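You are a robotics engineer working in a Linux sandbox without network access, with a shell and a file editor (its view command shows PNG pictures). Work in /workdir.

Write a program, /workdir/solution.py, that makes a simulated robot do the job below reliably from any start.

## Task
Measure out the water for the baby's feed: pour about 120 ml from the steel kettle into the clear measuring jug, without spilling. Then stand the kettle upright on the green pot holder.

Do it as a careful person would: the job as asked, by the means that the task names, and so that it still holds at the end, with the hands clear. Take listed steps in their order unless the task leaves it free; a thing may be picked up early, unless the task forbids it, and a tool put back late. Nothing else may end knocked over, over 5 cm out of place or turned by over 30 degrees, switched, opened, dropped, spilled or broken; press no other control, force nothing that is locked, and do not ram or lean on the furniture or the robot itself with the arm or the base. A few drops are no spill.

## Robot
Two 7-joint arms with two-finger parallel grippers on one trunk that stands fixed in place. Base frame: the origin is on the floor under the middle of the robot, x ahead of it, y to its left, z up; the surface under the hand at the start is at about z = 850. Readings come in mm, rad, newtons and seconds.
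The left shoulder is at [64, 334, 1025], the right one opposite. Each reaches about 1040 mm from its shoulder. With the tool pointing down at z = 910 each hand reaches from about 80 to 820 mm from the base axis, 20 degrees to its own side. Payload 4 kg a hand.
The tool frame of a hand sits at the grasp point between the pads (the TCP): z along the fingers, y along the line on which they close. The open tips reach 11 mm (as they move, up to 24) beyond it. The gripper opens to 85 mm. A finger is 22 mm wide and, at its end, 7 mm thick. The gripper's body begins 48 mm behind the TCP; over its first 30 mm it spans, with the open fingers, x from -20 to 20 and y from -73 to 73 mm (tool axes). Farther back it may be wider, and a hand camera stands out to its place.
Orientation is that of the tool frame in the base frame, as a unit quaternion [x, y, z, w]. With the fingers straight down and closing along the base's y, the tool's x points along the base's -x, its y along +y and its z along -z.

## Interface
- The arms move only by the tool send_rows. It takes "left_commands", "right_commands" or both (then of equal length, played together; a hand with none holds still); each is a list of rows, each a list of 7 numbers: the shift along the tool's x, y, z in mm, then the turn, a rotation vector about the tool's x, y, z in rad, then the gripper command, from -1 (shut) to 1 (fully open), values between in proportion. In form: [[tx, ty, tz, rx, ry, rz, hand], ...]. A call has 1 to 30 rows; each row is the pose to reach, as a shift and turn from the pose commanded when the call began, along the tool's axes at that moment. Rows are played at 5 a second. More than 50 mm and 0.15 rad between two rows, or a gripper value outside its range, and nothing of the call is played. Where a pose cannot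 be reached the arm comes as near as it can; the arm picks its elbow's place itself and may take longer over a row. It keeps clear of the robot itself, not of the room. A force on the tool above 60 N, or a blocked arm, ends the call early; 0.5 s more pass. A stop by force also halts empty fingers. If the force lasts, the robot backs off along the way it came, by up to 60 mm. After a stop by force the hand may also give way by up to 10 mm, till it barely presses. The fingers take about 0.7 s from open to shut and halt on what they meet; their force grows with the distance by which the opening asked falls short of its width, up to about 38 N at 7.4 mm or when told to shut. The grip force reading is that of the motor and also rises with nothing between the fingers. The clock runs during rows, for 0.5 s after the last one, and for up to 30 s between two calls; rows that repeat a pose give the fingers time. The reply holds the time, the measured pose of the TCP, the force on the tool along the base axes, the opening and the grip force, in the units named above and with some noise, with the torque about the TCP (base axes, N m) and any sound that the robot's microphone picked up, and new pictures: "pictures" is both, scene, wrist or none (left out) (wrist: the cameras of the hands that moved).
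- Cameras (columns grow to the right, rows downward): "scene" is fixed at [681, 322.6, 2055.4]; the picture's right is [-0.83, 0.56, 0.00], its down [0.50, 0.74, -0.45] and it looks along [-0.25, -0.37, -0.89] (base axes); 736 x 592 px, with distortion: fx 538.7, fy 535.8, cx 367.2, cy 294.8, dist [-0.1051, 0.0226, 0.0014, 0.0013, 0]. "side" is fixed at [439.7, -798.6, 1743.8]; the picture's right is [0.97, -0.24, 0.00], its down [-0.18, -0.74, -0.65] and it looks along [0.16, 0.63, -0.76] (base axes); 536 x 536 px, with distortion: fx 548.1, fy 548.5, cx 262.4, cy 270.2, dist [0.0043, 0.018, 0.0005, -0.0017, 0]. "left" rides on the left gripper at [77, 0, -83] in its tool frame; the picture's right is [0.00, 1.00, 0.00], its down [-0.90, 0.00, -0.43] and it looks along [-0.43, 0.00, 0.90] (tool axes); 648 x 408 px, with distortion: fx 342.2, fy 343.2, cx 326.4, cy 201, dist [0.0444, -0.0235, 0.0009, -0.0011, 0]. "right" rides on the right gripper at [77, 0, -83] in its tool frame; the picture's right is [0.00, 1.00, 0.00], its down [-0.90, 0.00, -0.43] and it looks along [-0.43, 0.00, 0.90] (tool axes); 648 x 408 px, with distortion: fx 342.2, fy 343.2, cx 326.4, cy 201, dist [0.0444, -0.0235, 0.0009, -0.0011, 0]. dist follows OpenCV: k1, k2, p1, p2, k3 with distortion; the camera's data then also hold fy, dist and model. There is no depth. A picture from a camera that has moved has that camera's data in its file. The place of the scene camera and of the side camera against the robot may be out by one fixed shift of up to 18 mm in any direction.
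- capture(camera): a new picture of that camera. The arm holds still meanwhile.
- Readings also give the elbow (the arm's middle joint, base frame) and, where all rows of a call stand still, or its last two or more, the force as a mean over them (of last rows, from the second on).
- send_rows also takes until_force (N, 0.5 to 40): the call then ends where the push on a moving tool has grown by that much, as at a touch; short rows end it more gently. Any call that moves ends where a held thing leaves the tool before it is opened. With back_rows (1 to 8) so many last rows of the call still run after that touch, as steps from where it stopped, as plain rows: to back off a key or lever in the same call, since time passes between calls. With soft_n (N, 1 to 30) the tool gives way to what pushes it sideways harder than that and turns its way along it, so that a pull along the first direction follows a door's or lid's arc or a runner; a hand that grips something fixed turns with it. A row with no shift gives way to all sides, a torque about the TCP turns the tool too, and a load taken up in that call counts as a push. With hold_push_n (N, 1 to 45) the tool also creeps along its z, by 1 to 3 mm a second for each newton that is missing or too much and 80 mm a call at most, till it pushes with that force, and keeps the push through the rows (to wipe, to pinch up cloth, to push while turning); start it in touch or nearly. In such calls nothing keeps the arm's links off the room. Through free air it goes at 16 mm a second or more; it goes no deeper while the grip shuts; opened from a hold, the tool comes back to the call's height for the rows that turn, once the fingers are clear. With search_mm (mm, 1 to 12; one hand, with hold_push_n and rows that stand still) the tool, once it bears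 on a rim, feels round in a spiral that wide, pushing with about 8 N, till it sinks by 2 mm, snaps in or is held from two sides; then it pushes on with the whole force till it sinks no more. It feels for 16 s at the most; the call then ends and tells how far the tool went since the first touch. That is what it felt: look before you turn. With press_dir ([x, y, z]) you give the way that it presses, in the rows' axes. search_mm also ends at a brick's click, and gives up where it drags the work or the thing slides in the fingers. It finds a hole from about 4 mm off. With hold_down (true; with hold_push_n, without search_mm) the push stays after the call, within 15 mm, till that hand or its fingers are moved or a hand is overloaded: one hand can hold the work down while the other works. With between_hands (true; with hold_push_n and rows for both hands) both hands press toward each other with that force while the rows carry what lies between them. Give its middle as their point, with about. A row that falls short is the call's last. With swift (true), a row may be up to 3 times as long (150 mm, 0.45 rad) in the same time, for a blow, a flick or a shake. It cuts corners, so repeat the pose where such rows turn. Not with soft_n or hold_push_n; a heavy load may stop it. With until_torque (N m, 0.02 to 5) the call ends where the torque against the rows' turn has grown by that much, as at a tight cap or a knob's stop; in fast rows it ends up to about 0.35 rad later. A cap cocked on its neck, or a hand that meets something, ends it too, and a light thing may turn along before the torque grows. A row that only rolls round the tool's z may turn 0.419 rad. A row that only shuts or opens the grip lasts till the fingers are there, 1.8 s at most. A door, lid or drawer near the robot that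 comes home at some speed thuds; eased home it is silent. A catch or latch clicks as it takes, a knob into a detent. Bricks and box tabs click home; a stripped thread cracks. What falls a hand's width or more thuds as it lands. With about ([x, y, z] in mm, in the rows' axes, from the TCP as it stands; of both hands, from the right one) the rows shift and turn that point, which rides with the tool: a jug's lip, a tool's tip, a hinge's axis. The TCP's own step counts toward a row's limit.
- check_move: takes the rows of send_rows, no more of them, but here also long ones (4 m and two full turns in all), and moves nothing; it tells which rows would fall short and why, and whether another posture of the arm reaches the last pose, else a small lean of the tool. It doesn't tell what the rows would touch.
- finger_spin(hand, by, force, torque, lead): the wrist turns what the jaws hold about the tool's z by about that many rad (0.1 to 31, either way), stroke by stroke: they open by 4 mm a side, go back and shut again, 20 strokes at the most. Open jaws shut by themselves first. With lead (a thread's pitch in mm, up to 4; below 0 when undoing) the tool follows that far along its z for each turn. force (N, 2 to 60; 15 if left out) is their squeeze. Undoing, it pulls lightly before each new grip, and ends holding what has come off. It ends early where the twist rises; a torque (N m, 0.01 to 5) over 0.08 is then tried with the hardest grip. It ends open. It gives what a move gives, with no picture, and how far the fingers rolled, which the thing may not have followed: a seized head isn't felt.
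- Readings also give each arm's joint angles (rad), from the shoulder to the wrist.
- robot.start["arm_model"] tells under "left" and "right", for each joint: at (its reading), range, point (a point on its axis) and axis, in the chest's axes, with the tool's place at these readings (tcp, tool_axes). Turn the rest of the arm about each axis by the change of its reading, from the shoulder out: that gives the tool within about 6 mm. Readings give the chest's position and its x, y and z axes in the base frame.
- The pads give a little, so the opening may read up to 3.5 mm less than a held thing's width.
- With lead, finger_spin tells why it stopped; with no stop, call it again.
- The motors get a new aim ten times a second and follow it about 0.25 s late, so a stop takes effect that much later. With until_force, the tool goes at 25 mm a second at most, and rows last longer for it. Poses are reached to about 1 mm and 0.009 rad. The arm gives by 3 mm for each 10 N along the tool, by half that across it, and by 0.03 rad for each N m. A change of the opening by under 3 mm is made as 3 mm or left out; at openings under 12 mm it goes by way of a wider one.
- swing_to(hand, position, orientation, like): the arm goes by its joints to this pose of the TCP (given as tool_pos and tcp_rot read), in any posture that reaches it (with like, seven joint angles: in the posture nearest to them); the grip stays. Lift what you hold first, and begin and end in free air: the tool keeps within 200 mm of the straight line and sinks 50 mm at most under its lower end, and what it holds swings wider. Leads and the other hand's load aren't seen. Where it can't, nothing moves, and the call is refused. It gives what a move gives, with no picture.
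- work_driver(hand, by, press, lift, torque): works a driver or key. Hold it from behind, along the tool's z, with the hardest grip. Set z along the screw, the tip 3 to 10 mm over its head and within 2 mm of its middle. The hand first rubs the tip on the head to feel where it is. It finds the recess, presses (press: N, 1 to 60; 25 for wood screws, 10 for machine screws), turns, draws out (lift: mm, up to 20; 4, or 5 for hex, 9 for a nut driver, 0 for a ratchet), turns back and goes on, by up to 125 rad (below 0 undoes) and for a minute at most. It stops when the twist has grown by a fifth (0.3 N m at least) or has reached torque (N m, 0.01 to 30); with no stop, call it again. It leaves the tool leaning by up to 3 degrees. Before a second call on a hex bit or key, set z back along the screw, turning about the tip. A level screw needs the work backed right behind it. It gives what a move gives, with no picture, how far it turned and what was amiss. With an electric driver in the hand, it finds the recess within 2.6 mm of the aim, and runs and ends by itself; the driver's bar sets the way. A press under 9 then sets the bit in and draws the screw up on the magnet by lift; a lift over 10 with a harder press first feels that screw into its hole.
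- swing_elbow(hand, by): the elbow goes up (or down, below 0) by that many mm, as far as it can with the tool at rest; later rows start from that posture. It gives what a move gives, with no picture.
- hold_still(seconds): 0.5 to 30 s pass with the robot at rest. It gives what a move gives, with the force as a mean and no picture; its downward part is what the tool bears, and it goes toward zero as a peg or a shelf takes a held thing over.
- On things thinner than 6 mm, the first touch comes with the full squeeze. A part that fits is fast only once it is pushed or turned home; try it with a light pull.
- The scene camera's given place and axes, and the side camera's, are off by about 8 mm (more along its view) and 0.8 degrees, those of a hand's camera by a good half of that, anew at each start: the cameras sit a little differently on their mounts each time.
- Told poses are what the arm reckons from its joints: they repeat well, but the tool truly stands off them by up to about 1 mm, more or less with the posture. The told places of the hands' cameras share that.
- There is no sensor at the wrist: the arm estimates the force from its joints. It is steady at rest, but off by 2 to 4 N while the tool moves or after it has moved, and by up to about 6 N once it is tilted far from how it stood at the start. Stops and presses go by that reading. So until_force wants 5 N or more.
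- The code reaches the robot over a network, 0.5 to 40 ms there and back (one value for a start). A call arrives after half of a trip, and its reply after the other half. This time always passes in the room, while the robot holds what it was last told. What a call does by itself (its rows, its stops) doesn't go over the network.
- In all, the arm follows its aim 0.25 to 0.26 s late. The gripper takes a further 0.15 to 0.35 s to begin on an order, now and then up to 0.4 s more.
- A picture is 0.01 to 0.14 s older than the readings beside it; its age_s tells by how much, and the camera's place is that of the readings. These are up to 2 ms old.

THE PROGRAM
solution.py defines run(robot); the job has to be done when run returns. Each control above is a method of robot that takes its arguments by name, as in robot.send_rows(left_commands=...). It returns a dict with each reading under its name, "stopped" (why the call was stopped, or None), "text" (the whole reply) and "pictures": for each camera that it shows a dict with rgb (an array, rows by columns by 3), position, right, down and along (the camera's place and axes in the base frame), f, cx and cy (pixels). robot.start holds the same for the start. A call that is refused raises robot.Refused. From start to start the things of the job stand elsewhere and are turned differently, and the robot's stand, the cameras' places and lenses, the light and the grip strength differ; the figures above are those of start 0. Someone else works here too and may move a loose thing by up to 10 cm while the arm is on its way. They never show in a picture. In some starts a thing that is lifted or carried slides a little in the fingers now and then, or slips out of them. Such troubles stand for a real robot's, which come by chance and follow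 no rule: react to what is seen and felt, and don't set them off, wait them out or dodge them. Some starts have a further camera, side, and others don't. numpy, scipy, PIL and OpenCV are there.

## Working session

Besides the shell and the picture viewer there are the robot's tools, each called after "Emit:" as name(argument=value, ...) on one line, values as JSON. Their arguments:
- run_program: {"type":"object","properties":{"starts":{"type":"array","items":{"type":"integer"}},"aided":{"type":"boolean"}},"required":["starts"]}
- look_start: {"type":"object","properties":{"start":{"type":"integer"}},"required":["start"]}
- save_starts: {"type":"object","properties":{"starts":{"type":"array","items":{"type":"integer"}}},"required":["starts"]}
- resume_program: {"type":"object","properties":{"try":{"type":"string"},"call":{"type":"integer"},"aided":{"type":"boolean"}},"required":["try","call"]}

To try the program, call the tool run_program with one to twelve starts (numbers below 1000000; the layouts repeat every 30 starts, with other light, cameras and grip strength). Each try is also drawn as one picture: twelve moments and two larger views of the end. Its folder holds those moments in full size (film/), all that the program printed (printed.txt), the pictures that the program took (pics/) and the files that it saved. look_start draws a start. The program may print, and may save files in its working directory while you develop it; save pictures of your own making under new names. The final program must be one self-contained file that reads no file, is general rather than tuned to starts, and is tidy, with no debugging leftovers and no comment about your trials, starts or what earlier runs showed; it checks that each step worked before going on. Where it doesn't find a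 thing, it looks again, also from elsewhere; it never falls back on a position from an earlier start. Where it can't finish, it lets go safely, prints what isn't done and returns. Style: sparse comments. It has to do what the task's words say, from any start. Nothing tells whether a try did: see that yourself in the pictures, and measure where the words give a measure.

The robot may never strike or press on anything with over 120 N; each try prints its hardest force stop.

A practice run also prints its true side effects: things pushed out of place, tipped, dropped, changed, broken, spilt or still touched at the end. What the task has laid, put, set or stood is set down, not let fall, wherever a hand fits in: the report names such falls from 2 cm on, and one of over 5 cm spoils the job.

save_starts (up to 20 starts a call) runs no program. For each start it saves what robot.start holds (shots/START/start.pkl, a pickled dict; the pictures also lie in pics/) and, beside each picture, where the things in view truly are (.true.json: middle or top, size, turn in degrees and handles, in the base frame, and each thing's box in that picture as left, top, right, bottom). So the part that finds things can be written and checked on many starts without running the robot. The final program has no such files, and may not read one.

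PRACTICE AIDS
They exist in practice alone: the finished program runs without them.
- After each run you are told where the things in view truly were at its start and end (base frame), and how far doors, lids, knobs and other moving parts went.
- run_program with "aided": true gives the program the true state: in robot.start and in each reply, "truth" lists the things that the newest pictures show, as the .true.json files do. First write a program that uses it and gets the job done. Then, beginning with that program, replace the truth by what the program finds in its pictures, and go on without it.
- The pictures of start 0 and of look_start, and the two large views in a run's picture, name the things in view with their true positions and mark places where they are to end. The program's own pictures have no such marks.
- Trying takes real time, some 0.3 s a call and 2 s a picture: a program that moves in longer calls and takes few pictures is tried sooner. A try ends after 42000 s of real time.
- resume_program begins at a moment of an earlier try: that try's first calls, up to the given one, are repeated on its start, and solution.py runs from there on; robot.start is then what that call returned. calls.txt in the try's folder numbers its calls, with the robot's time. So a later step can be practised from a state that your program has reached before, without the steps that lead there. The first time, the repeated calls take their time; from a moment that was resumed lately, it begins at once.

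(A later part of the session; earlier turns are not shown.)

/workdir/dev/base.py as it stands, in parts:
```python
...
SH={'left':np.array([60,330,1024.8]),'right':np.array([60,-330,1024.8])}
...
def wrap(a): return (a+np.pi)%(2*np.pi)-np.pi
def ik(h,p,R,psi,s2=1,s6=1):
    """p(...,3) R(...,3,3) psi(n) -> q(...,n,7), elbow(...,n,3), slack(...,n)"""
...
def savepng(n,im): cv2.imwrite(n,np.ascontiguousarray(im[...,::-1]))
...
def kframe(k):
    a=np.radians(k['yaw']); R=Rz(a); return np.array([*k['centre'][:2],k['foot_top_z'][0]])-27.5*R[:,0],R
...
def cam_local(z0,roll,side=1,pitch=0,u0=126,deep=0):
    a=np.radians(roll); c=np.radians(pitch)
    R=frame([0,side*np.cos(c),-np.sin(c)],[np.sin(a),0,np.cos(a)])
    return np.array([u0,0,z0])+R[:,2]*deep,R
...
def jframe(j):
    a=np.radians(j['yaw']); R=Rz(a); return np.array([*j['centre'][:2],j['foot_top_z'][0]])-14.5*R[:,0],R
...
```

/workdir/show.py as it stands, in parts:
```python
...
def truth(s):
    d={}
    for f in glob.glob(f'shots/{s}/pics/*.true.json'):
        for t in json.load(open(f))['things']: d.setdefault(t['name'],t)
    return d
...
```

View /workdir/pics/m.png

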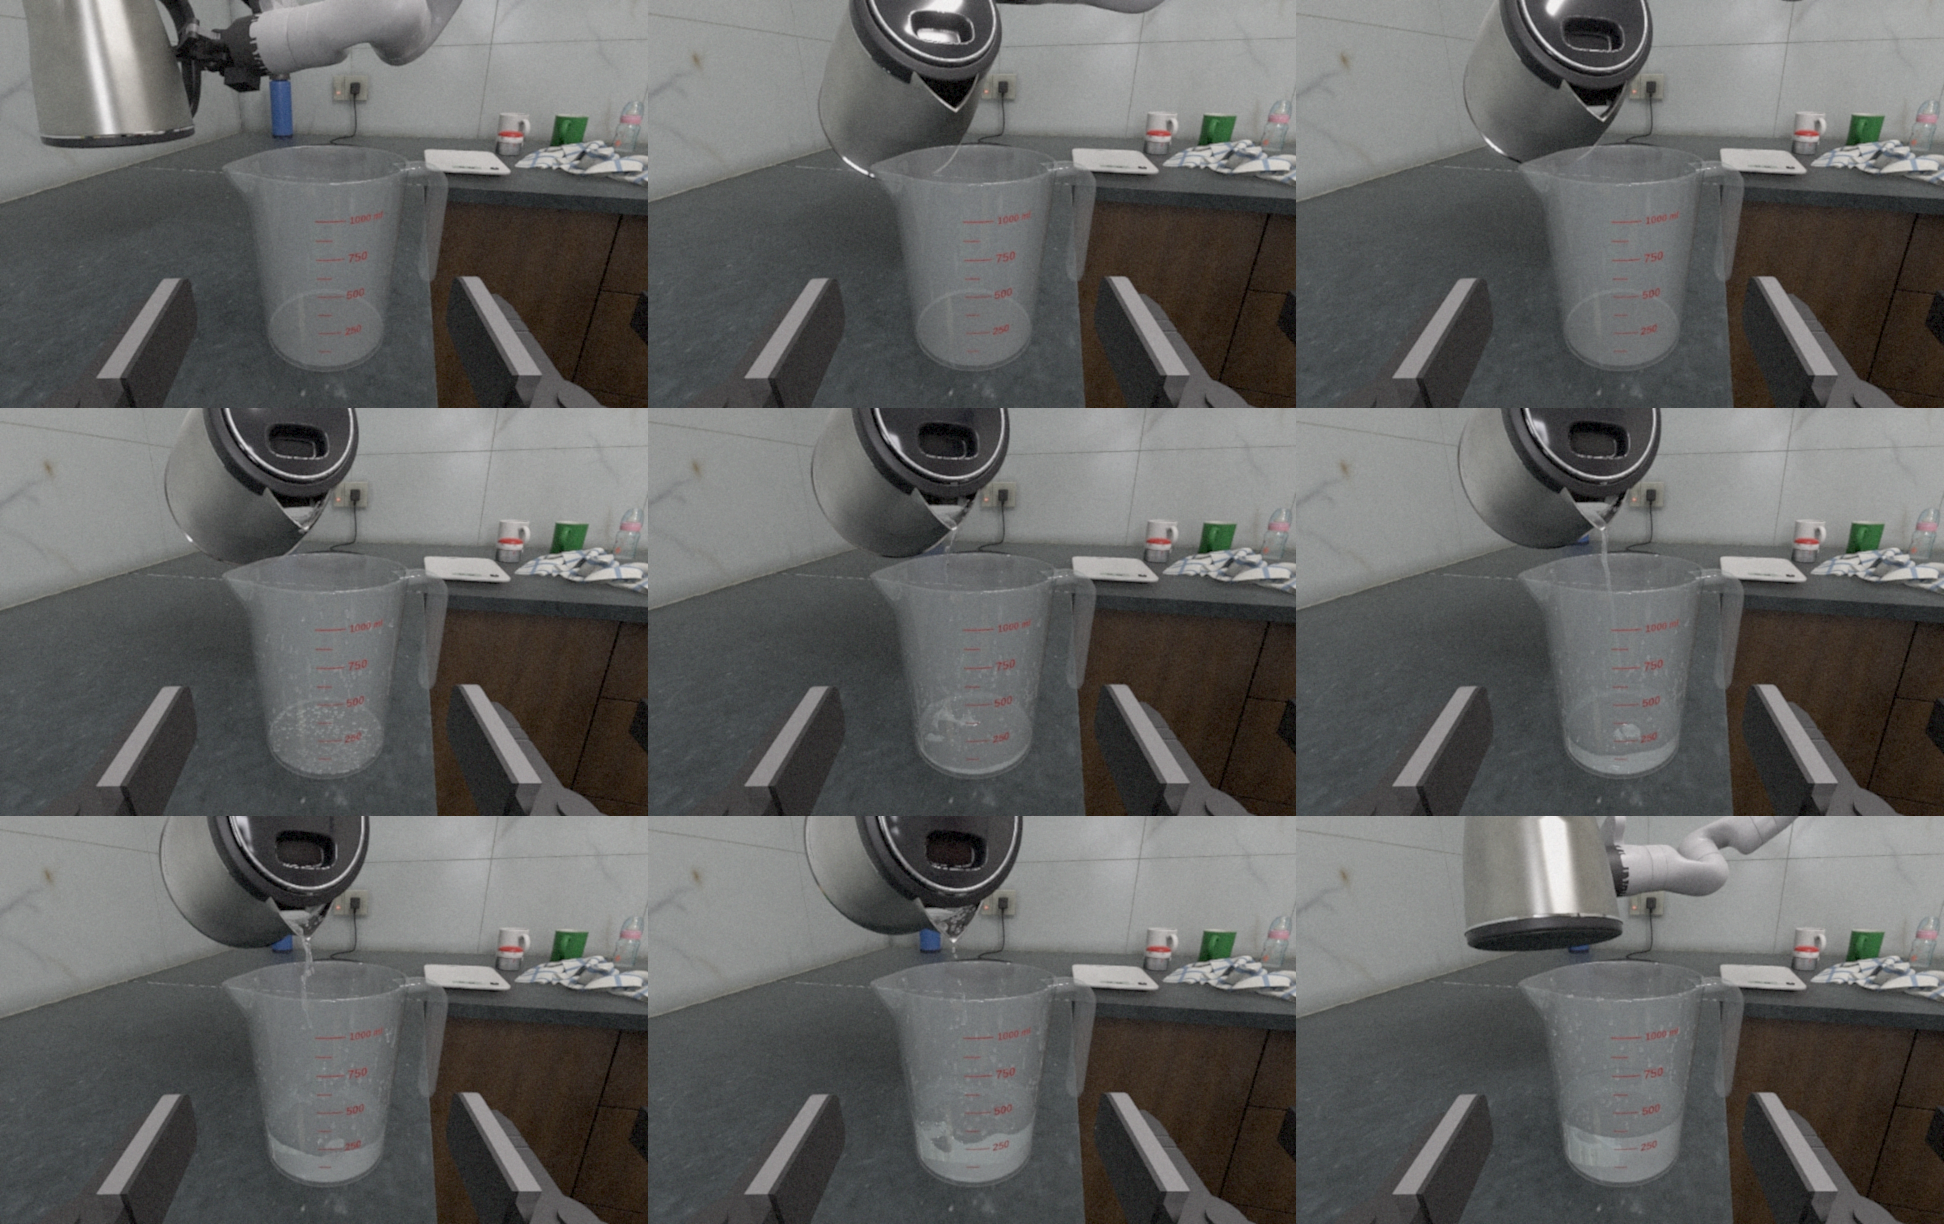

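```bash
cd /workdir; ls; ls runs; ls runs/013_start1 runs/013_start1/pics; cat runs/013_start1/printed.txt; cat dev/base.py; cat dev/e2.py
```

```text
dev
pics
runs
shots
show.py
solution.py
start0
003_start9
004_start8
005_start3
006_start9
007_start3
008_start1
009_start1
010_start1
011_start1
012_start1
013_start1
runs/013_start1:
calls.txt
film
film.png
log.pkl
pics
printed.txt
solution.py

runs/013_start1/pics:
019_left.json
019_left.png
025_left.json
025_left.png
029_left.json
029_left.png
032_left.json
032_left.png
036_left.json
036_left.png
040_left.json
040_left.png
043_left.json
043_left.png
047_left.json
047_left.png
050_left.json
050_left.png
054_left.json
054_left.png
058_left.json
058_left.png
061_left.json
061_left.png
065_left.json
065_left.png
068_left.json
068_left.png
072_left.json
072_left.png
075_left.json
075_left.png
079_left.json
079_left.png
082_left.json
082_left.png
085_left.json
085_left.png
087_left.json
087_left.png
091_left.json
091_left.png
near 40.2 [780.2, -379.7, 1071.4] F [-2.0, -3.7, -13.2] M [-0.41, -1.18, 0.31] gap 27.5 30.7 K [718.0, -305.0, 1066.0] -49.0 1 [968.0, 1164.0] []
30 43.5 [742.9, -334.6, 1124.0] F [-1.2, -2.7, -13.0] M [-0.46, -0.95, 0.17] gap 27.5 30.5 K [691.0, -270.0, 1071.0] -50.0 30 [932.0, 1210.0] []
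40 45.2 [722.5, -311.0, 1125.6] F [-0.9, -5.0, -13.4] M [-0.21, -0.89, 0.37] gap 27.5 30.9 K [677.0, -253.0, 1060.0] -51.0 39 [916.0, 1205.0] []
60 52.8 [698.8, -281.9, 1166.6] F [-1.8, -3.9, -12.9] M [0.14, -0.48, 0.32] gap 21.2 30.8 K [673.0, -244.0, 1079.0] -53.0 59 [933.0, 1224.0] []
t62 56.7 [695.5, -278.3, 1172.2] F [-2.79, -4.43, -13.73] M [0.14, -0.44, 0.26] gap 21.2 30.4 K [673.0, -246.0, 1081.0] -52.0 63 [938.0, 1224.0] []
[]
t64 60.1 [692.4, -274.1, 1176.5] F [-0.32, -2.64, -14.15] M [0.2, -0.61, 0.3] gap 21.2 30.6 K [673.0, -244.0, 1085.0] -53.0 65 [943.0, 1227.0] []
[]
t66 63.4 [688.5, -270.2, 1181.8] F [-0.37, -4.03, -12.26] M [0.27, -0.44, 0.34] gap 21.2 31.0 K [670.0, -242.0, 1089.0] -53.0 67 [948.0, 1229.0] []
[]
t68 66.9 [685.6, -266.1, 1186.1] F [-2.99, -2.87, -12.88] M [0.37, -0.58, 0.0] gap 21.2 30.4 K [669.0, -240.0, 1092.0] -53.0 68 [953.0, 1231.0] []
[]
t70 70.2 [682.0, -261.6, 1191.0] F [-2.83, -2.73, -12.45] M [0.33, -0.32, 0.17] gap 21.2 31.2 K [668.0, -238.0, 1096.0] -54.0 70 [959.0, 1234.0] []
[]
t72 73.5 [678.1, -257.1, 1194.6] F [-2.06, -2.66, -12.89] M [0.42, -0.46, 0.13] gap 21.2 29.9 K [666.0, -236.0, 1099.0] -55.0 72 [963.0, 1235.0] []
[]
t74 77.5 [674.6, -252.5, 1198.9] F [-2.11, -3.11, -13.86] M [0.57, -0.65, 0.09] gap 21.2 31.0 K [664.0, -234.0, 1103.0] -55.0 74 [969.0, 1236.0] []
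[]
t76 80.9 [670.9, -248.3, 1202.8] F [-1.01, -3.12, -12.03] M [0.38, -0.32, 0.39] gap 21.2 30.9 K [663.0, -232.0, 1106.0] -56.0 76 [974.0, 1237.0] []
[]
t78 84.2 [667.3, -243.5, 1206.8] F [-2.62, -3.99, -12.63] M [0.7, -0.42, 0.26] gap 21.2 31.0 K [661.0, -230.0, 1109.0] -55.0 78 [980.0, 1238.0] []
[]
t80 87.5 [662.2, -238.5, 1210.0] F [-0.68, -4.73, -11.68] M [0.52, -0.32, 0.57] gap 21.2 30.7 K [658.0, -227.0, 1112.0] -56.0 80 [985.0, 1239.0] []
[]
t82 90.8 [658.5, -233.0, 1212.6] F [-1.12, -3.86, -11.75] M [0.57, -0.35, 0.44] gap 21.2 30.8 K [656.0, -224.0, 1115.0] -58.0 82 [990.0, 1239.0] []
[]
t84 94.0 [653.8, -228.1, 1216.0] F [-2.08, -3.57, -11.14] M [0.57, -0.37, 0.21] gap 21.2 30.8 K [654.0, -222.0, 1118.0] -60.0 84 [996.0, 1239.0] []
[]
t86 97.3 [649.3, -222.4, 1218.5] F [-3.51, -4.37, -10.73] M [0.49, -0.38, 0.07] gap 21.2 31.1 K [651.0, -219.0, 1120.0] -65.0 85 [1001.0, 1239.0] []
[]
t88 100.6 [645.6, -217.2, 1221.2] F [-1.89, -4.55, -11.03] M [0.55, -0.44, 0.39] gap 21.2 30.6 K [650.0, -216.0, 1123.0] -78.0 87 [1006.0, 1239.0] []
[]
t90 103.9 [640.3, -211.6, 1223.6] F [-2.95, -3.02, -9.87] M [0.2, -0.12, 0.14] gap 21.2 30.9 K [647.0, -213.0, 1125.0] -123.0 90 [1013.0, 1238.0] []
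[]
60 107.0 [699.0, -282.5, 1166.3] F [-1.5, -4.3, -9.7] M [0.31, -0.53, 0.51] gap 21.2 30.7 K [673.0, -244.0, 1079.0] -53.0 58 [933.0, 1225.0] []
40 109.3 [723.2, -310.7, 1125.3] F [-1.3, -3.7, -10.0] M [-0.08, -0.72, 0.28] gap 21.2 30.0 K [677.0, -249.0, 1064.0] -52.0 34 [921.0, 1206.0] []
30 111.3 [743.4, -335.1, 1123.2] F [-1.6, -3.1, -9.5] M [-0.2, -0.94, 0.16] gap 21.2 30.7 K [690.0, -264.0, 1078.0] -52.0 22 [946.0, 1210.0] []
near 115.2 [780.8, -378.9, 1071.3] F [-2.0, -2.7, -9.8] M [-0.26, -1.02, -0.04] gap 21.5 30.5 K [723.0, -301.0, 1087.0] -52.0 14 [966.0, 1208.0] []
import numpy as np, cv2, pickle
from scipy.spatial.transform import Rotation as Rot
np.set_printoptions(precision=2, suppress=True, linewidth=160)
def unit(v):
    v=np.asarray(v,float); return v/np.linalg.norm(v)
def frame(z,x):
    z=unit(z); x=unit(np.asarray(x,float)-z*np.dot(x,z)); return np.column_stack([x,np.cross(z,x),z])
def Rz(a): return Rot.from_rotvec([0,0,a]).as_matrix()
def Ry(a): return Rot.from_rotvec([0,a,0]).as_matrix()
def Rx(a): return Rot.from_rotvec([a,0,0]).as_matrix()
CAMP=np.array([77,0,-83.]); CAMR=np.array([[0,1,0],[-.903,0,-.43],[-.43,0,.903]]).T
def look_pose(eye,target,down=(0,0,-1)):
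    a=unit(np.asarray(target,float)-eye); d=unit(np.asarray(down,float)-a*np.dot(down,a)); r=np.cross(d,a)
    R=np.column_stack([r,d,a])@CAMR.T
    R=Rot.from_matrix(R).as_matrix()
    return np.asarray(eye,float)-R@CAMP,R
class Bot:
    def __init__(s,robot):
        s.r=robot; s.last=robot.start; s.cmd={}; s.g={'left':1.,'right':1.}; s.log=[]
        for h in('left','right'): s.sync(h)
    def meas(s,h): return np.array(s.last[h+'_tool_pos'],float),Rot.from_quat(s.last[h+'_tcp_rot']).as_matrix()
    def sync(s,h): s.cmd[h]=s.meas(h)
    def note(s,r,tag=''):
        s.last=r if 'left_tool_pos' in r and 'right_tool_pos' in r else {**s.last,**r}
        s.log.append((tag,r)); return r
    def rows(s,h,poses,g=None,**kw):
        for i in range(0,len(poses),30):
            p0,R0=s.cmd[h]; ch=poses[i:i+30]
            if g is not None: s.g[h]=g
            rows=[[*map(float,R0.T@(p-p0)),*map(float,Rot.from_matrix(R0.T@R).as_rotvec()),float(s.g[h])] for p,R in ch]
            r=s.note(s.r.send_rows(**{h+'_commands':rows},**kw))
            s.cmd[h]=ch[-1]
            if r['stopped']:
                print('STOP',r['stopped']); s.sync(h); break
            short=[k for k in r if 'out of reach' in k]
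            if short:
                print('SHORT',r[short[0]]); s.sync(h); s.save(); raise SystemExit if 0 else RuntimeError('short')
        return r
    def line(s,h,p,R=None,v=30,w=.09,**kw):
        p0,R0=s.cmd[h]; R=R0 if R is None else R; p=np.asarray(p,float)
        rv=Rot.from_matrix(R0.T@R).as_rotvec()
        n=int(max(1,np.ceil(np.linalg.norm(p-p0)/v),np.ceil(np.linalg.norm(rv)/w)))
        return s.rows(h,[(p0+(p-p0)*t,R0@Rot.from_rotvec(rv*t).as_matrix()) for t in np.arange(1,n+1)/n],**kw)
    def swing(s,h,p,R,like=None):
        kw={} if like is None else {'like':list(map(float,like))}
        try:
            r=s.note(s.r.swing_to(hand=h,position=list(map(float,p)),orientation=Rot.from_matrix(R).as_quat().tolist(),**kw))
        except s.r.Refused as e:
            print('REFUSED',e); return None
        s.cmd[h]=(np.asarray(p,float),R)
        if r['stopped']: print('STOP',r['stopped']); s.sync(h)
        return r
    def snap(s,c,tag=''):
        r=s.r.capture(camera=c); s.note(r,tag); return r['pictures'][c]
    def save(s,name='log.pkl'): pickle.dump(s.log,open(name,'wb'))
def thing(r,n): return next(t for t in r['truth'] if t['name']==n)
L1,L2,L3=420.8,314.3,309.5
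SH={'left':np.array([60,330,1024.8]),'right':np.array([60,-330,1024.8])}
SG={'left':np.array([-1,1,1,1,1,1,1.]),'right':np.array([1,1,-1,1,-1,1,-1.])}
HI=np.array([3.054,2.199,3.054,2.53,3.054,2.042,3.054]); LO=-HI.copy(); LO[3]=.035
def _rz(a):
    c,s,o=np.cos(a),np.sin(a),np.zeros_like(a); return np.stack([c,-s,o,s,c,o,o,o,o+1],-1).reshape(*np.shape(a),3,3)
def _ry(a):
    c,s,o=np.cos(a),np.sin(a),np.zeros_like(a); return np.stack([c,o,s,o,o+1,o,-s,o,c],-1).reshape(*np.shape(a),3,3)
def wrap(a): return (a+np.pi)%(2*np.pi)-np.pi
def ik(h,p,R,psi,s2=1,s6=1):
    """p(...,3) R(...,3,3) psi(n) -> q(...,n,7), elbow(...,n,3), slack(...,n)"""
    W=p-L3*R[...,2]-SH[h]; d=np.linalg.norm(W,axis=-1,keepdims=True); n=W/d
    dc=np.clip(d,150,L1+L2-.5); a=(L1**2-L2**2+dc**2)/(2*dc); r=np.sqrt(L1**2-a*a)
    up=np.array([0,0,1.])-n*n[...,2:]; up/=np.linalg.norm(up,axis=-1,keepdims=True)+1e-9; sd=np.cross(up,n)*(1 if h=='left' else -1)
    E=(a*n)[...,None,:]+r[...,None,:]*(np.cos(psi)[:,None]*up[...,None,:]+np.sin(psi)[:,None]*sd[...,None,:])
    u=E/L1; f=((n*dc)[...,None,:]-E)/L2
    q2=s2*np.arccos(np.clip(u[...,2],-1,1)); a1=np.arctan2(s2*u[...,1],s2*u[...,0])
    A=_rz(a1)@_ry(q2); g=np.einsum('...ji,...j->...i',A,f)
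    a3=np.arctan2(g[...,1],g[...,0]); q4=np.arccos(np.clip(g[...,2],-1,1))
    B=np.swapaxes(A@_rz(a3)@_ry(q4),-1,-2)@(R*np.array([-1,-1,1]))[...,None,:,:]
    q6=s6*np.arccos(np.clip(B[...,2,2],-1,1)); a5=np.arctan2(s6*B[...,1,2],s6*B[...,0,2]); a7=np.arctan2(s6*B[...,2,1],-s6*B[...,2,0])
    q=np.stack([a1,q2,a3,q4,a5,q6,a7],-1)*SG[h]
    slack=np.minimum(q-LO,HI-q).min(-1); slack=np.minimum(slack,(L1+L2-d)/150)
    return q,E+SH[h],slack
def best_q(h,p,R,q0):
    psi=np.radians(np.arange(-60,91,5.)); best=(-1e9,None)
    for s2 in(1,-1):
        for s6 in(1,-1):
            q,E,sl=ik(h,np.asarray(p,float),R,psi,s2,s6)
            sc=np.minimum(sl,.4)*5-.3*np.abs(psi-.2)-.1*np.abs(q-q0).sum(-1)
            i=sc.argmax()
            if sc[i]>best[0]: best=(sc[i],q[i],sl[i],E[i])
    return best[1:]
def goto(b,h,p,R):
    q,sl,E=best_q(h,p,R,np.array(b.last[h+'_joint angles']))
    r=b.swing(h,p,R,q)
    print('goto',p,'q',q,'slack',round(sl,2),'E',E,'->',r and (r['clock'],r[h+'_joint angles'],r[h+'_elbow'],r[h+'_tool_pos']))
    return r
def project(pic,P):
    d=np.asarray(P,float)-pic['position']; z=d@np.asarray(pic['along']); zs=np.maximum(z,1e-3)
    x=d@np.asarray(pic['right'])/zs; y=d@np.asarray(pic['down'])/zs
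    k1,k2,p1,p2,k3=pic.get('dist',(0,0,0,0,0)); r2=np.minimum(x*x+y*y,2.5); s=1+r2*(k1+r2*(k2+r2*k3))
    u=pic['f']*(x*s+2*p1*x*y+p2*(r2+2*x*x))+pic['cx']; v=pic.get('fy',pic['f'])*(y*s+p1*(r2+2*y*y)+2*p2*x*y)+pic['cy']
    return np.where((z>10)[...,None],np.stack([u,v],-1),-1e4)
def rays(pic,uv):
    K=np.array([[pic['f'],0,pic['cx']],[0,pic.get('fy',pic['f']),pic['cy']],[0,0,1.]])
    n=cv2.undistortPoints(np.asarray(uv,float).reshape(-1,1,2),K,np.asarray(pic.get('dist',np.zeros(5)),float))[:,0]
    d=n[:,:1]*pic['right']+n[:,1:]*pic['down']+pic['along']; return d/np.linalg.norm(d,axis=1,keepdims=True)
def ortho(pic,o,e1,e2,r1,r2,s=1.,img=None):
    a=np.arange(r1[0],r1[1],s); b=np.arange(r2[1],r2[0],-s)
    P=np.asarray(o,float)+a[None,:,None]*e1+b[:,None,None]*e2
    uv=project(pic,P).astype(np.float32)
    return cv2.remap(pic['rgb'] if img is None else img,uv[...,0],uv[...,1],cv2.INTER_CUBIC)
def grid(im,r1,r2,s,step=20):
    im=np.ascontiguousarray(im).copy()
    for x in range(int(np.ceil(r1[0]/step)*step),int(r1[1]),step):
        u=int(round((x-r1[0])/s)); im[::4,u]=(255,255,0); cv2.putText(im,str(x),(u+1,10),0,.35,(255,0,0))
    for y in range(int(np.ceil(r2[0]/step)*step),int(r2[1]),step):
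        v=min(int(round((r2[1]-y)/s)),im.shape[0]-1); im[v,::4]=(255,255,0); cv2.putText(im,str(y),(1,v-1),0,.35,(255,0,0))
    return im
def gam(im,g=.7): return (255*(im/255.)**g).astype(np.uint8)
def savepng(n,im): cv2.imwrite(n,np.ascontiguousarray(im[...,::-1]))
Z=np.array([0,0,1.])
def kframe(k):
    a=np.radians(k['yaw']); R=Rz(a); return np.array([*k['centre'][:2],k['foot_top_z'][0]])-27.5*R[:,0],R
def grasp_local(u,z,pitch):
    a=np.radians(pitch); zt=np.array([-np.sin(a),0,-np.cos(a)]); xt=np.array([-np.cos(a),0,np.sin(a)])
    return np.array([u,0,z]),frame(zt,xt)
def st(b,h,tag):
    b.last=next(r for t,r in b.log[::-1] if "clock" in r)
    r=b.last; k=thing(r,'electric kettle')
    print(tag,r['clock'],r[h+'_tool_pos'],'F',r.get(h+'_mean force',r[h+'_wrist_force']),'M',r[h+'_moment'],'gap',r[h+'_finger_gap'],r[h+'_grip_force'],'K',k['centre'],k['yaw'],k['tilt'],k['foot_top_z'],[ (x,r[x]) for x in r if 'sound' in x or 'reach' in x or 'heard' in x])
def cam_local(z0,roll,side=1,pitch=0,u0=126,deep=0):
    a=np.radians(roll); c=np.radians(pitch)
    R=frame([0,side*np.cos(c),-np.sin(c)],[np.sin(a),0,np.cos(a)])
    return np.array([u0,0,z0])+R[:,2]*deep,R
def gcmd(mm): return mm/42.5-1
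LIP=np.array([-78,0,178.])
def jframe(j):
    a=np.radians(j['yaw']); R=Rz(a); return np.array([*j['centre'][:2],j['foot_top_z'][0]])-14.5*R[:,0],R
def kpose(lip,yaw,tilt):
    K=Rz(yaw)@Ry(-tilt); return lip-K@LIP,K
def fk(h,q):
    a=np.asarray(q,float)*SG[h]
    A=_rz(a[...,0])@_ry(a[...,1]); E=SH[h]+L1*A[...,2]
    B=A@_rz(a[...,2])@_ry(a[...,3]); W=E+L2*B[...,2]
    R=B@_rz(a[...,4])@_ry(a[...,5])@_rz(a[...,6])*np.array([-1,-1,1])
    return W+L3*R[...,2],R,E,W
def hop(b,h,p,R,q=None):
    q0=np.array(b.last[h+'_joint angles'])
    if q is None: q=best_q(h,p,R,q0)[0]
    n=int(np.ceil(np.abs(q-q0).max()/.9))
    for i in range(1,n+1):
        qi=q0+(q-q0)*i/n; pi,Ri,_,_=fk(h,qi)
        if i==n: pi,Ri=p,R
        r=b.swing(h,pi,Ri,qi); print('hop',pi,qi,r and (r['clock'],r[h+'_joint angles']))
        assert r
def chk(b,h,poses):
    p0,R0=b.cmd[h]
    rows=[[*map(float,R0.T@(p-p0)),*map(float,Rot.from_matrix(R0.T@R).as_rotvec()),float(b.g[h])] for p,R in poses]
    return b.r.check_move(**{h+'_commands':rows})['text']
def qq(b,h): return np.array(b.last[h+'_joint angles'])
def follow(b,h,q,**kw):
    q0=qq(b,h); t=np.linspace(0,1,200)[:,None]; Q=q0+(q-q0)*t; P,R,_,_=fk(h,Q)
    d=np.maximum(np.linalg.norm(np.diff(P,axis=0),axis=1)/35,Rot.from_matrix(np.swapaxes(R[:-1],1,2)@R[1:]).magnitude()/.1)
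    d=np.maximum(d,np.abs(np.diff(Q,axis=0)).max(1)/.12)
    s=np.r_[0,np.cumsum(d)]; n=int(np.ceil(s[-1])); ts=np.interp(np.arange(1,n+1)/n*s[-1],s,t[:,0])[:,None]
    P,R,_,_=fk(h,q0+(q-q0)*ts)
    for i in range(0,n,8):
        b.rows(h,list(zip(P[i:i+8],R[i:i+8])),**kw); print('  fol',b.last['clock'],q0+(q-q0)*ts[min(i+7,n-1)],qq(b,h),b.last[h+'_elbow'])
def run(robot):
    b=Bot(robot); h='right'
    gp,gR=cam_local(100,22,1,5)
    o,K=kframe(thing(b.last,'electric kettle')); J,_=jframe(thing(b.last,'measuring jug'))
    p=o+K@gp; R=K@gR
    b.g[h]=-1
    pe,Re=look_pose(J+np.array([-60,240,200]),J+Z*110)
    b.line('left',pe+Z*150,Re); b.line('left',pe); b.snap('left','empty')
    yaw=np.radians(-50); u=Rz(yaw)[:,0]
    def tool(t,back=18,up=180,rel=0):
        o,K=kpose(J+u*back+Z*up,yaw,np.radians(t)); return o+K@gp,K@Ry(-np.radians(rel))@gR
    b.line(h,*tool(0,110,300),v=15,w=.04); st(b,h,'near')
    b.line(h,*tool(30,40,240),v=10,w=.04); st(b,h,'30')
    b.line(h,*tool(40,18,205),v=10,w=.03); st(b,h,'40'); b.snap('left','40')
    b.line(h,*tool(60,18,180,15),v=10,w=.02); st(b,h,'60'); b.snap('left','60')
    for t in range(62,92,2):
        b.line(h,*tool(t,18,180-(t-60)*.3,17),v=10,w=.012); b.rows(h,[b.cmd[h]]*8); st(b,h,f't{t}')
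        print([l for l in b.last['text'].split('\n') if not l.startswith(('left_','right','chest','clock'))])
        b.snap('left',f't{t}')
    b.line(h,*tool(60,18,180,15),v=10,w=.05); st(b,h,'60'); b.snap('left','60')
    b.line(h,*tool(40,18,205,10),v=10,w=.05); st(b,h,'40'); b.snap('left','40')
    b.line(h,*tool(30,40,240,8),v=10,w=.04); st(b,h,'30')
    b.line(h,*tool(0,110,300),v=15,w=.04); st(b,h,'near')
    b.snap('left','end')
    b.save()
```

```bash
cd /workdir; cat dev/mont.py; cat > /tmp/v.py <<'E'
import pickle,sys,cv2,numpy as np
sys.path.insert(0,'dev')
from base import *
L=pickle.load(open('runs/013_start1/log.pkl','rb'))
ims=[]
for t,r in L:
    if t and r.get('pictures'):
        im=r['pictures']['left']['rgb']
        if t in('empty','t68','t70','t72','t74','t76','t78','t80','t82','t84','t88','end'):
            c=cv2.resize(im[270:385,255:400],None,fx=3.3,fy=3.3,interpolation=cv2.INTER_CUBIC)
            c=np.clip((c.astype(float)-40)*2.2,0,255).astype(np.uint8)
            cv2.putText(c,t,(5,20),0,.7,(255,255,0),2); ims.append(c)
savepng('pics/m.png',np.vstack([np.hstack(ims[i:i+4]) for i in range(0,12,4)]))
E
python /tmp/v.py
```

```text
import sys,glob
from PIL import Image
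def mont(files,out,cols=3,g=0.7,w=648):
    ims=[Image.open(f).convert('RGB') for f in files]
    ims=[i.resize((w,int(i.size[1]*w/i.size[0])),Image.BICUBIC).point(lambda v:255*(v/255)**g) for i in ims]
    h=max(i.size[1] for i in ims); rows=(len(ims)+cols-1)//cols
    o=Image.new('RGB',(w*cols,h*rows))
    for k,i in enumerate(ims): o.paste(i,((k%cols)*w,(k//cols)*h))
    o.save(out)
if __name__=='__main__': mont(sys.argv[2:],'pics/m.png',int(sys.argv[1]))
```

View /workdir/pics/m.png

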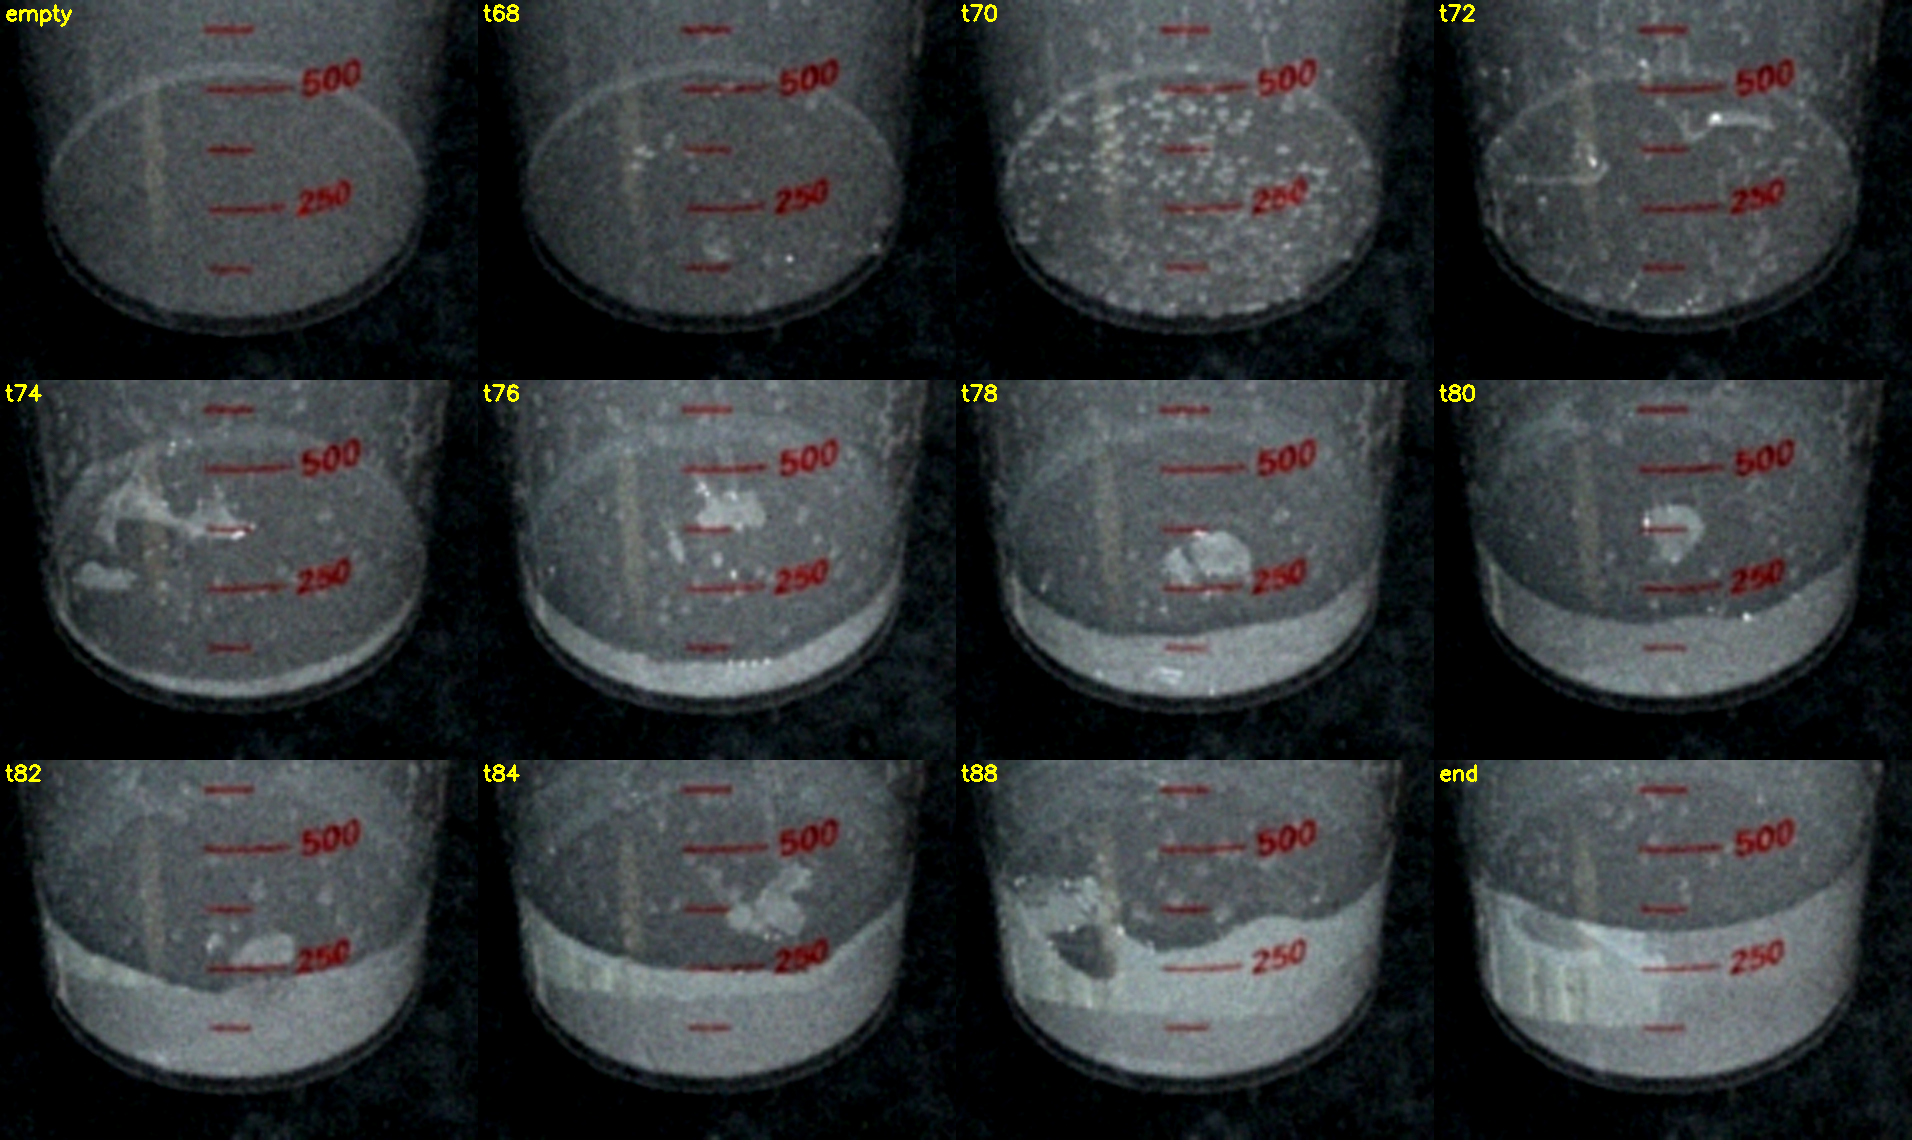

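```bash
cd /workdir; cat show.py; cat > /tmp/v.py <<'E'
import pickle,sys,cv2,numpy as np
sys.path.insert(0,'dev'); sys.path.insert(0,'.')
from base import *
from show import truth
psi=np.radians(np.arange(-40,71,5.))
for s in range(30):
    T=truth(s); o,K=kframe(T['electric kettle']); J,JR=jframe(T['measuring jug'])
    ph=[v for k,v in T.items() if 'holder' in k][0]['centre']
    d=o-SH['right']; rel=np.degrees(wrap(np.arctan2(K[1,0],K[0,0])-np.arctan2(d[1],d[0])))
    out=[]
    for h in('right','left'):
        for side in(1,-1):
            best=-9
            for pitch in(15,25,35):
                gp,gR=cam_local(100,22,side,pitch); p=o+K@gp; R=K@gR
                sl=max(np.minimum(ik(h,p,R,psi,1,s6)[2],ik(h,p-70*R[:,2],R,psi,1,s6)[2]).max() for s6 in(1,-1))
                best=max(best,sl)
            out.append(best)
    print(s,o[:2].round(),'dist %4d rel %4d'%(np.hypot(*d[:2]),rel),np.array(out),'J',J[:2].round(),'dJ',int(np.linalg.norm(J-o)),'PH',ph[:2],int(np.hypot(*(ph[:2]-SH['right'][:2]))))
print(T.keys())
E
python /tmp/v.py
```

```text
import json,pickle,glob,sys,numpy as np
def truth(s):
    d={}
    for f in glob.glob(f'shots/{s}/pics/*.true.json'):
        for t in json.load(open(f))['things']: d.setdefault(t['name'],t)
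    return d
if __name__=='__main__':
  for s in sorted(int(x.split('/')[1]) for x in glob.glob('shots/*')):
    d=truth(s); st=pickle.load(open(f'shots/{s}/start.pkl','rb'))
    print(s,list(st['pictures']),st['left_tool_pos'],st['right_tool_pos'],st['chest position'],st['pictures']['scene']['position'],st['pictures']['scene']['rgb'].shape,st['pictures']['left']['rgb'].shape,st['pictures']['left']['f'])
    for n in d:
        t=d[n]
        if n in('electric kettle','measuring jug','pot holder'):print('   ',n,t['centre'],t['size'],t['yaw'],t.get('handles'),t['foot_top_z'])
    print('    others',[(n,d[n]['centre'][:2]) for n in d if n not in('electric kettle','measuring jug','pot holder')])
0 [ 722. -319.] dist  662 rel  -14 [-0.37 -1.21 -3.23 -1.38] J [ 287. -279.] dJ 437 PH [385.0, 315.0] 722
1 [ 875. -273.] dist  816 rel -105 [ 0.88 -2.5  -0.63 -4.14] J [ 579. -140.] dJ 324 PH [613.0, 480.0] 980
2 [ 730. -326.] dist  670 rel   66 [-1.87  0.92 -3.18  0.81] J [622. 113.] dJ 452 PH [595.0, 408.0] 911
3 [ 850. -333.] dist  790 rel -156 [ 0.82 -0.94  0.18 -3.67] J [589.  -6.] dJ 419 PH [641.0, 393.0] 927
4 [ 654. -280.] dist  596 rel   69 [-1.38  0.65 -2.44  1.02] J [553.  86.] dJ 379 PH [548.0, 320.0] 812
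5 [ 785. -275.] dist  726 rel  148 [-0.83  0.94 -0.5  -1.51] J [597. -18.] dJ 318 PH [600.0, 328.0] 851
6 [ 829. -161.] dist  786 rel  -35 [-0.32 -2.39 -2.66 -2.08] J [609.  88.] dJ 332 PH [567.0, 331.0] 833
7 [1013. -334.] dist  952 rel -142 [ 0.29 -2.43 -0.69 -4.71] J [ 595. -178.] dJ 446 PH [586.0, 401.0] 900
8 [ 897. -273.] dist  838 rel  -88 [ 0.94 -2.88 -1.32 -4.17] J [622.  33.] dJ 410 PH [654.0, 350.0] 902
9 [ 735. -265.] dist  678 rel -167 [ 0.82  0.03  0.96 -2.72] J [593.  21.] dJ 318 PH [633.0, 342.0] 883
10 [ 660. -149.] dist  626 rel -102 [ 0.29 -1.32  0.25 -2.42] J [674.  55.] dJ 204 PH [661.0, 278.0] 854
11 [ 795. -200.] dist  746 rel   52 [-2.32  0.58 -3.19  0.93] J [597.  99.] dJ 358 PH [589.0, 412.0] 911
12 [ 795. -336.] dist  735 rel  -18 [-0.66 -1.75 -3.5  -2.04] J [ 411. -235.] dJ 396 PH [443.0, 354.0] 783
13 [ 731. -269.] dist  673 rel -135 [ 0.55 -0.92  0.77 -3.28] J [ 312. -133.] dJ 440 PH [405.0, 319.0] 735
14 [ 674. -410.] dist  619 rel  -44 [ 1.01 -1.42 -2.65 -2.75] J [368.  -6.] dJ 507 PH [334.0, 287.0] 675
15 [ 548. -956.] dist  793 rel -120 [ 0.81 -2.04 -2.14 -6.2 ] J [ 496. -338.] dJ 619 PH [804.0, -219.0] 752
16 [ 460. -899.] dist  695 rel  -66 [ 1.02 -2.04 -3.01 -5.9 ] J [ 428. -401.] dJ 499 PH [787.0, -175.0] 743
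17 [ 939. -244.] dist  883 rel -123 [ 1.   -2.54 -0.29 -4.31] J [600. -19.] dJ 407 PH [804.0, 441.0] 1071
18 [ 742. -261.] dist  685 rel -127 [ 0.51 -1.18  0.57 -3.36] J [686. -18.] dJ 248 PH [647.0, 366.0] 910
19 [ 587. -852.] dist  741 rel   96 [-2.15  0.68 -5.35 -1.57] J [ 358. -512.] dJ 409 PH [756.0, -106.0] 731
20 [ 726. -309.] dist  666 rel  178 [ 0.45  0.58  0.64 -2.45] J [668.  40.] dJ 353 PH [643.0, 254.0] 825
21 [ 709. -330.] dist  648 rel   -7 [-0.54 -0.93 -3.34 -1.06] J [468.  42.] dJ 442 PH [535.0, 379.0] 853
22 [ 644. -212.] dist  595 rel  104 [-1.1   0.19 -0.91  0.75] J [693.  98.] dJ 313 PH [634.0, 438.0] 958
23 [ 742. -225.] dist  690 rel  161 [-0.23  1.01  0.53 -1.69] J [626.  75.] dJ 321 PH [613.0, 418.0] 930
24 [ 771. -310.] dist  711 rel -121 [ 0.54 -1.5   0.13 -3.74] J [365. -45.] dJ 484 PH [409.0, 342.0] 757
25 [ 966. -169.] dist  920 rel -131 [ 0.76 -2.58 -0.03 -4.13] J [550. -18.] dJ 443 PH [612.0, 476.0] 976
26 [ 606. -283.] dist  547 rel -159 [ 0.53  0.19  0.89 -2.51] J [527. -43.] dJ 252 PH [562.0, 314.0] 816
27 [ 805. -317.] dist  745 rel  174 [-0.06  0.41  0.04 -2.6 ] J [ 437. -191.] dJ 389 PH [487.0, 286.0] 749
28 [ 718. -369.] dist  658 rel -176 [ 0.61  0.43  0.47 -2.77] J [593. 112.] dJ 496 PH [617.0, 349.0] 878
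29 [ 855. -316.] dist  795 rel -105 [ 0.8  -2.36 -0.68 -4.22] J [610. -70.] dJ 347 PH [795.0, 330.0] 987
dict_keys(['electric kettle', 'measuring jug', 'pot holder', 'kitchen scale tare button'])
```

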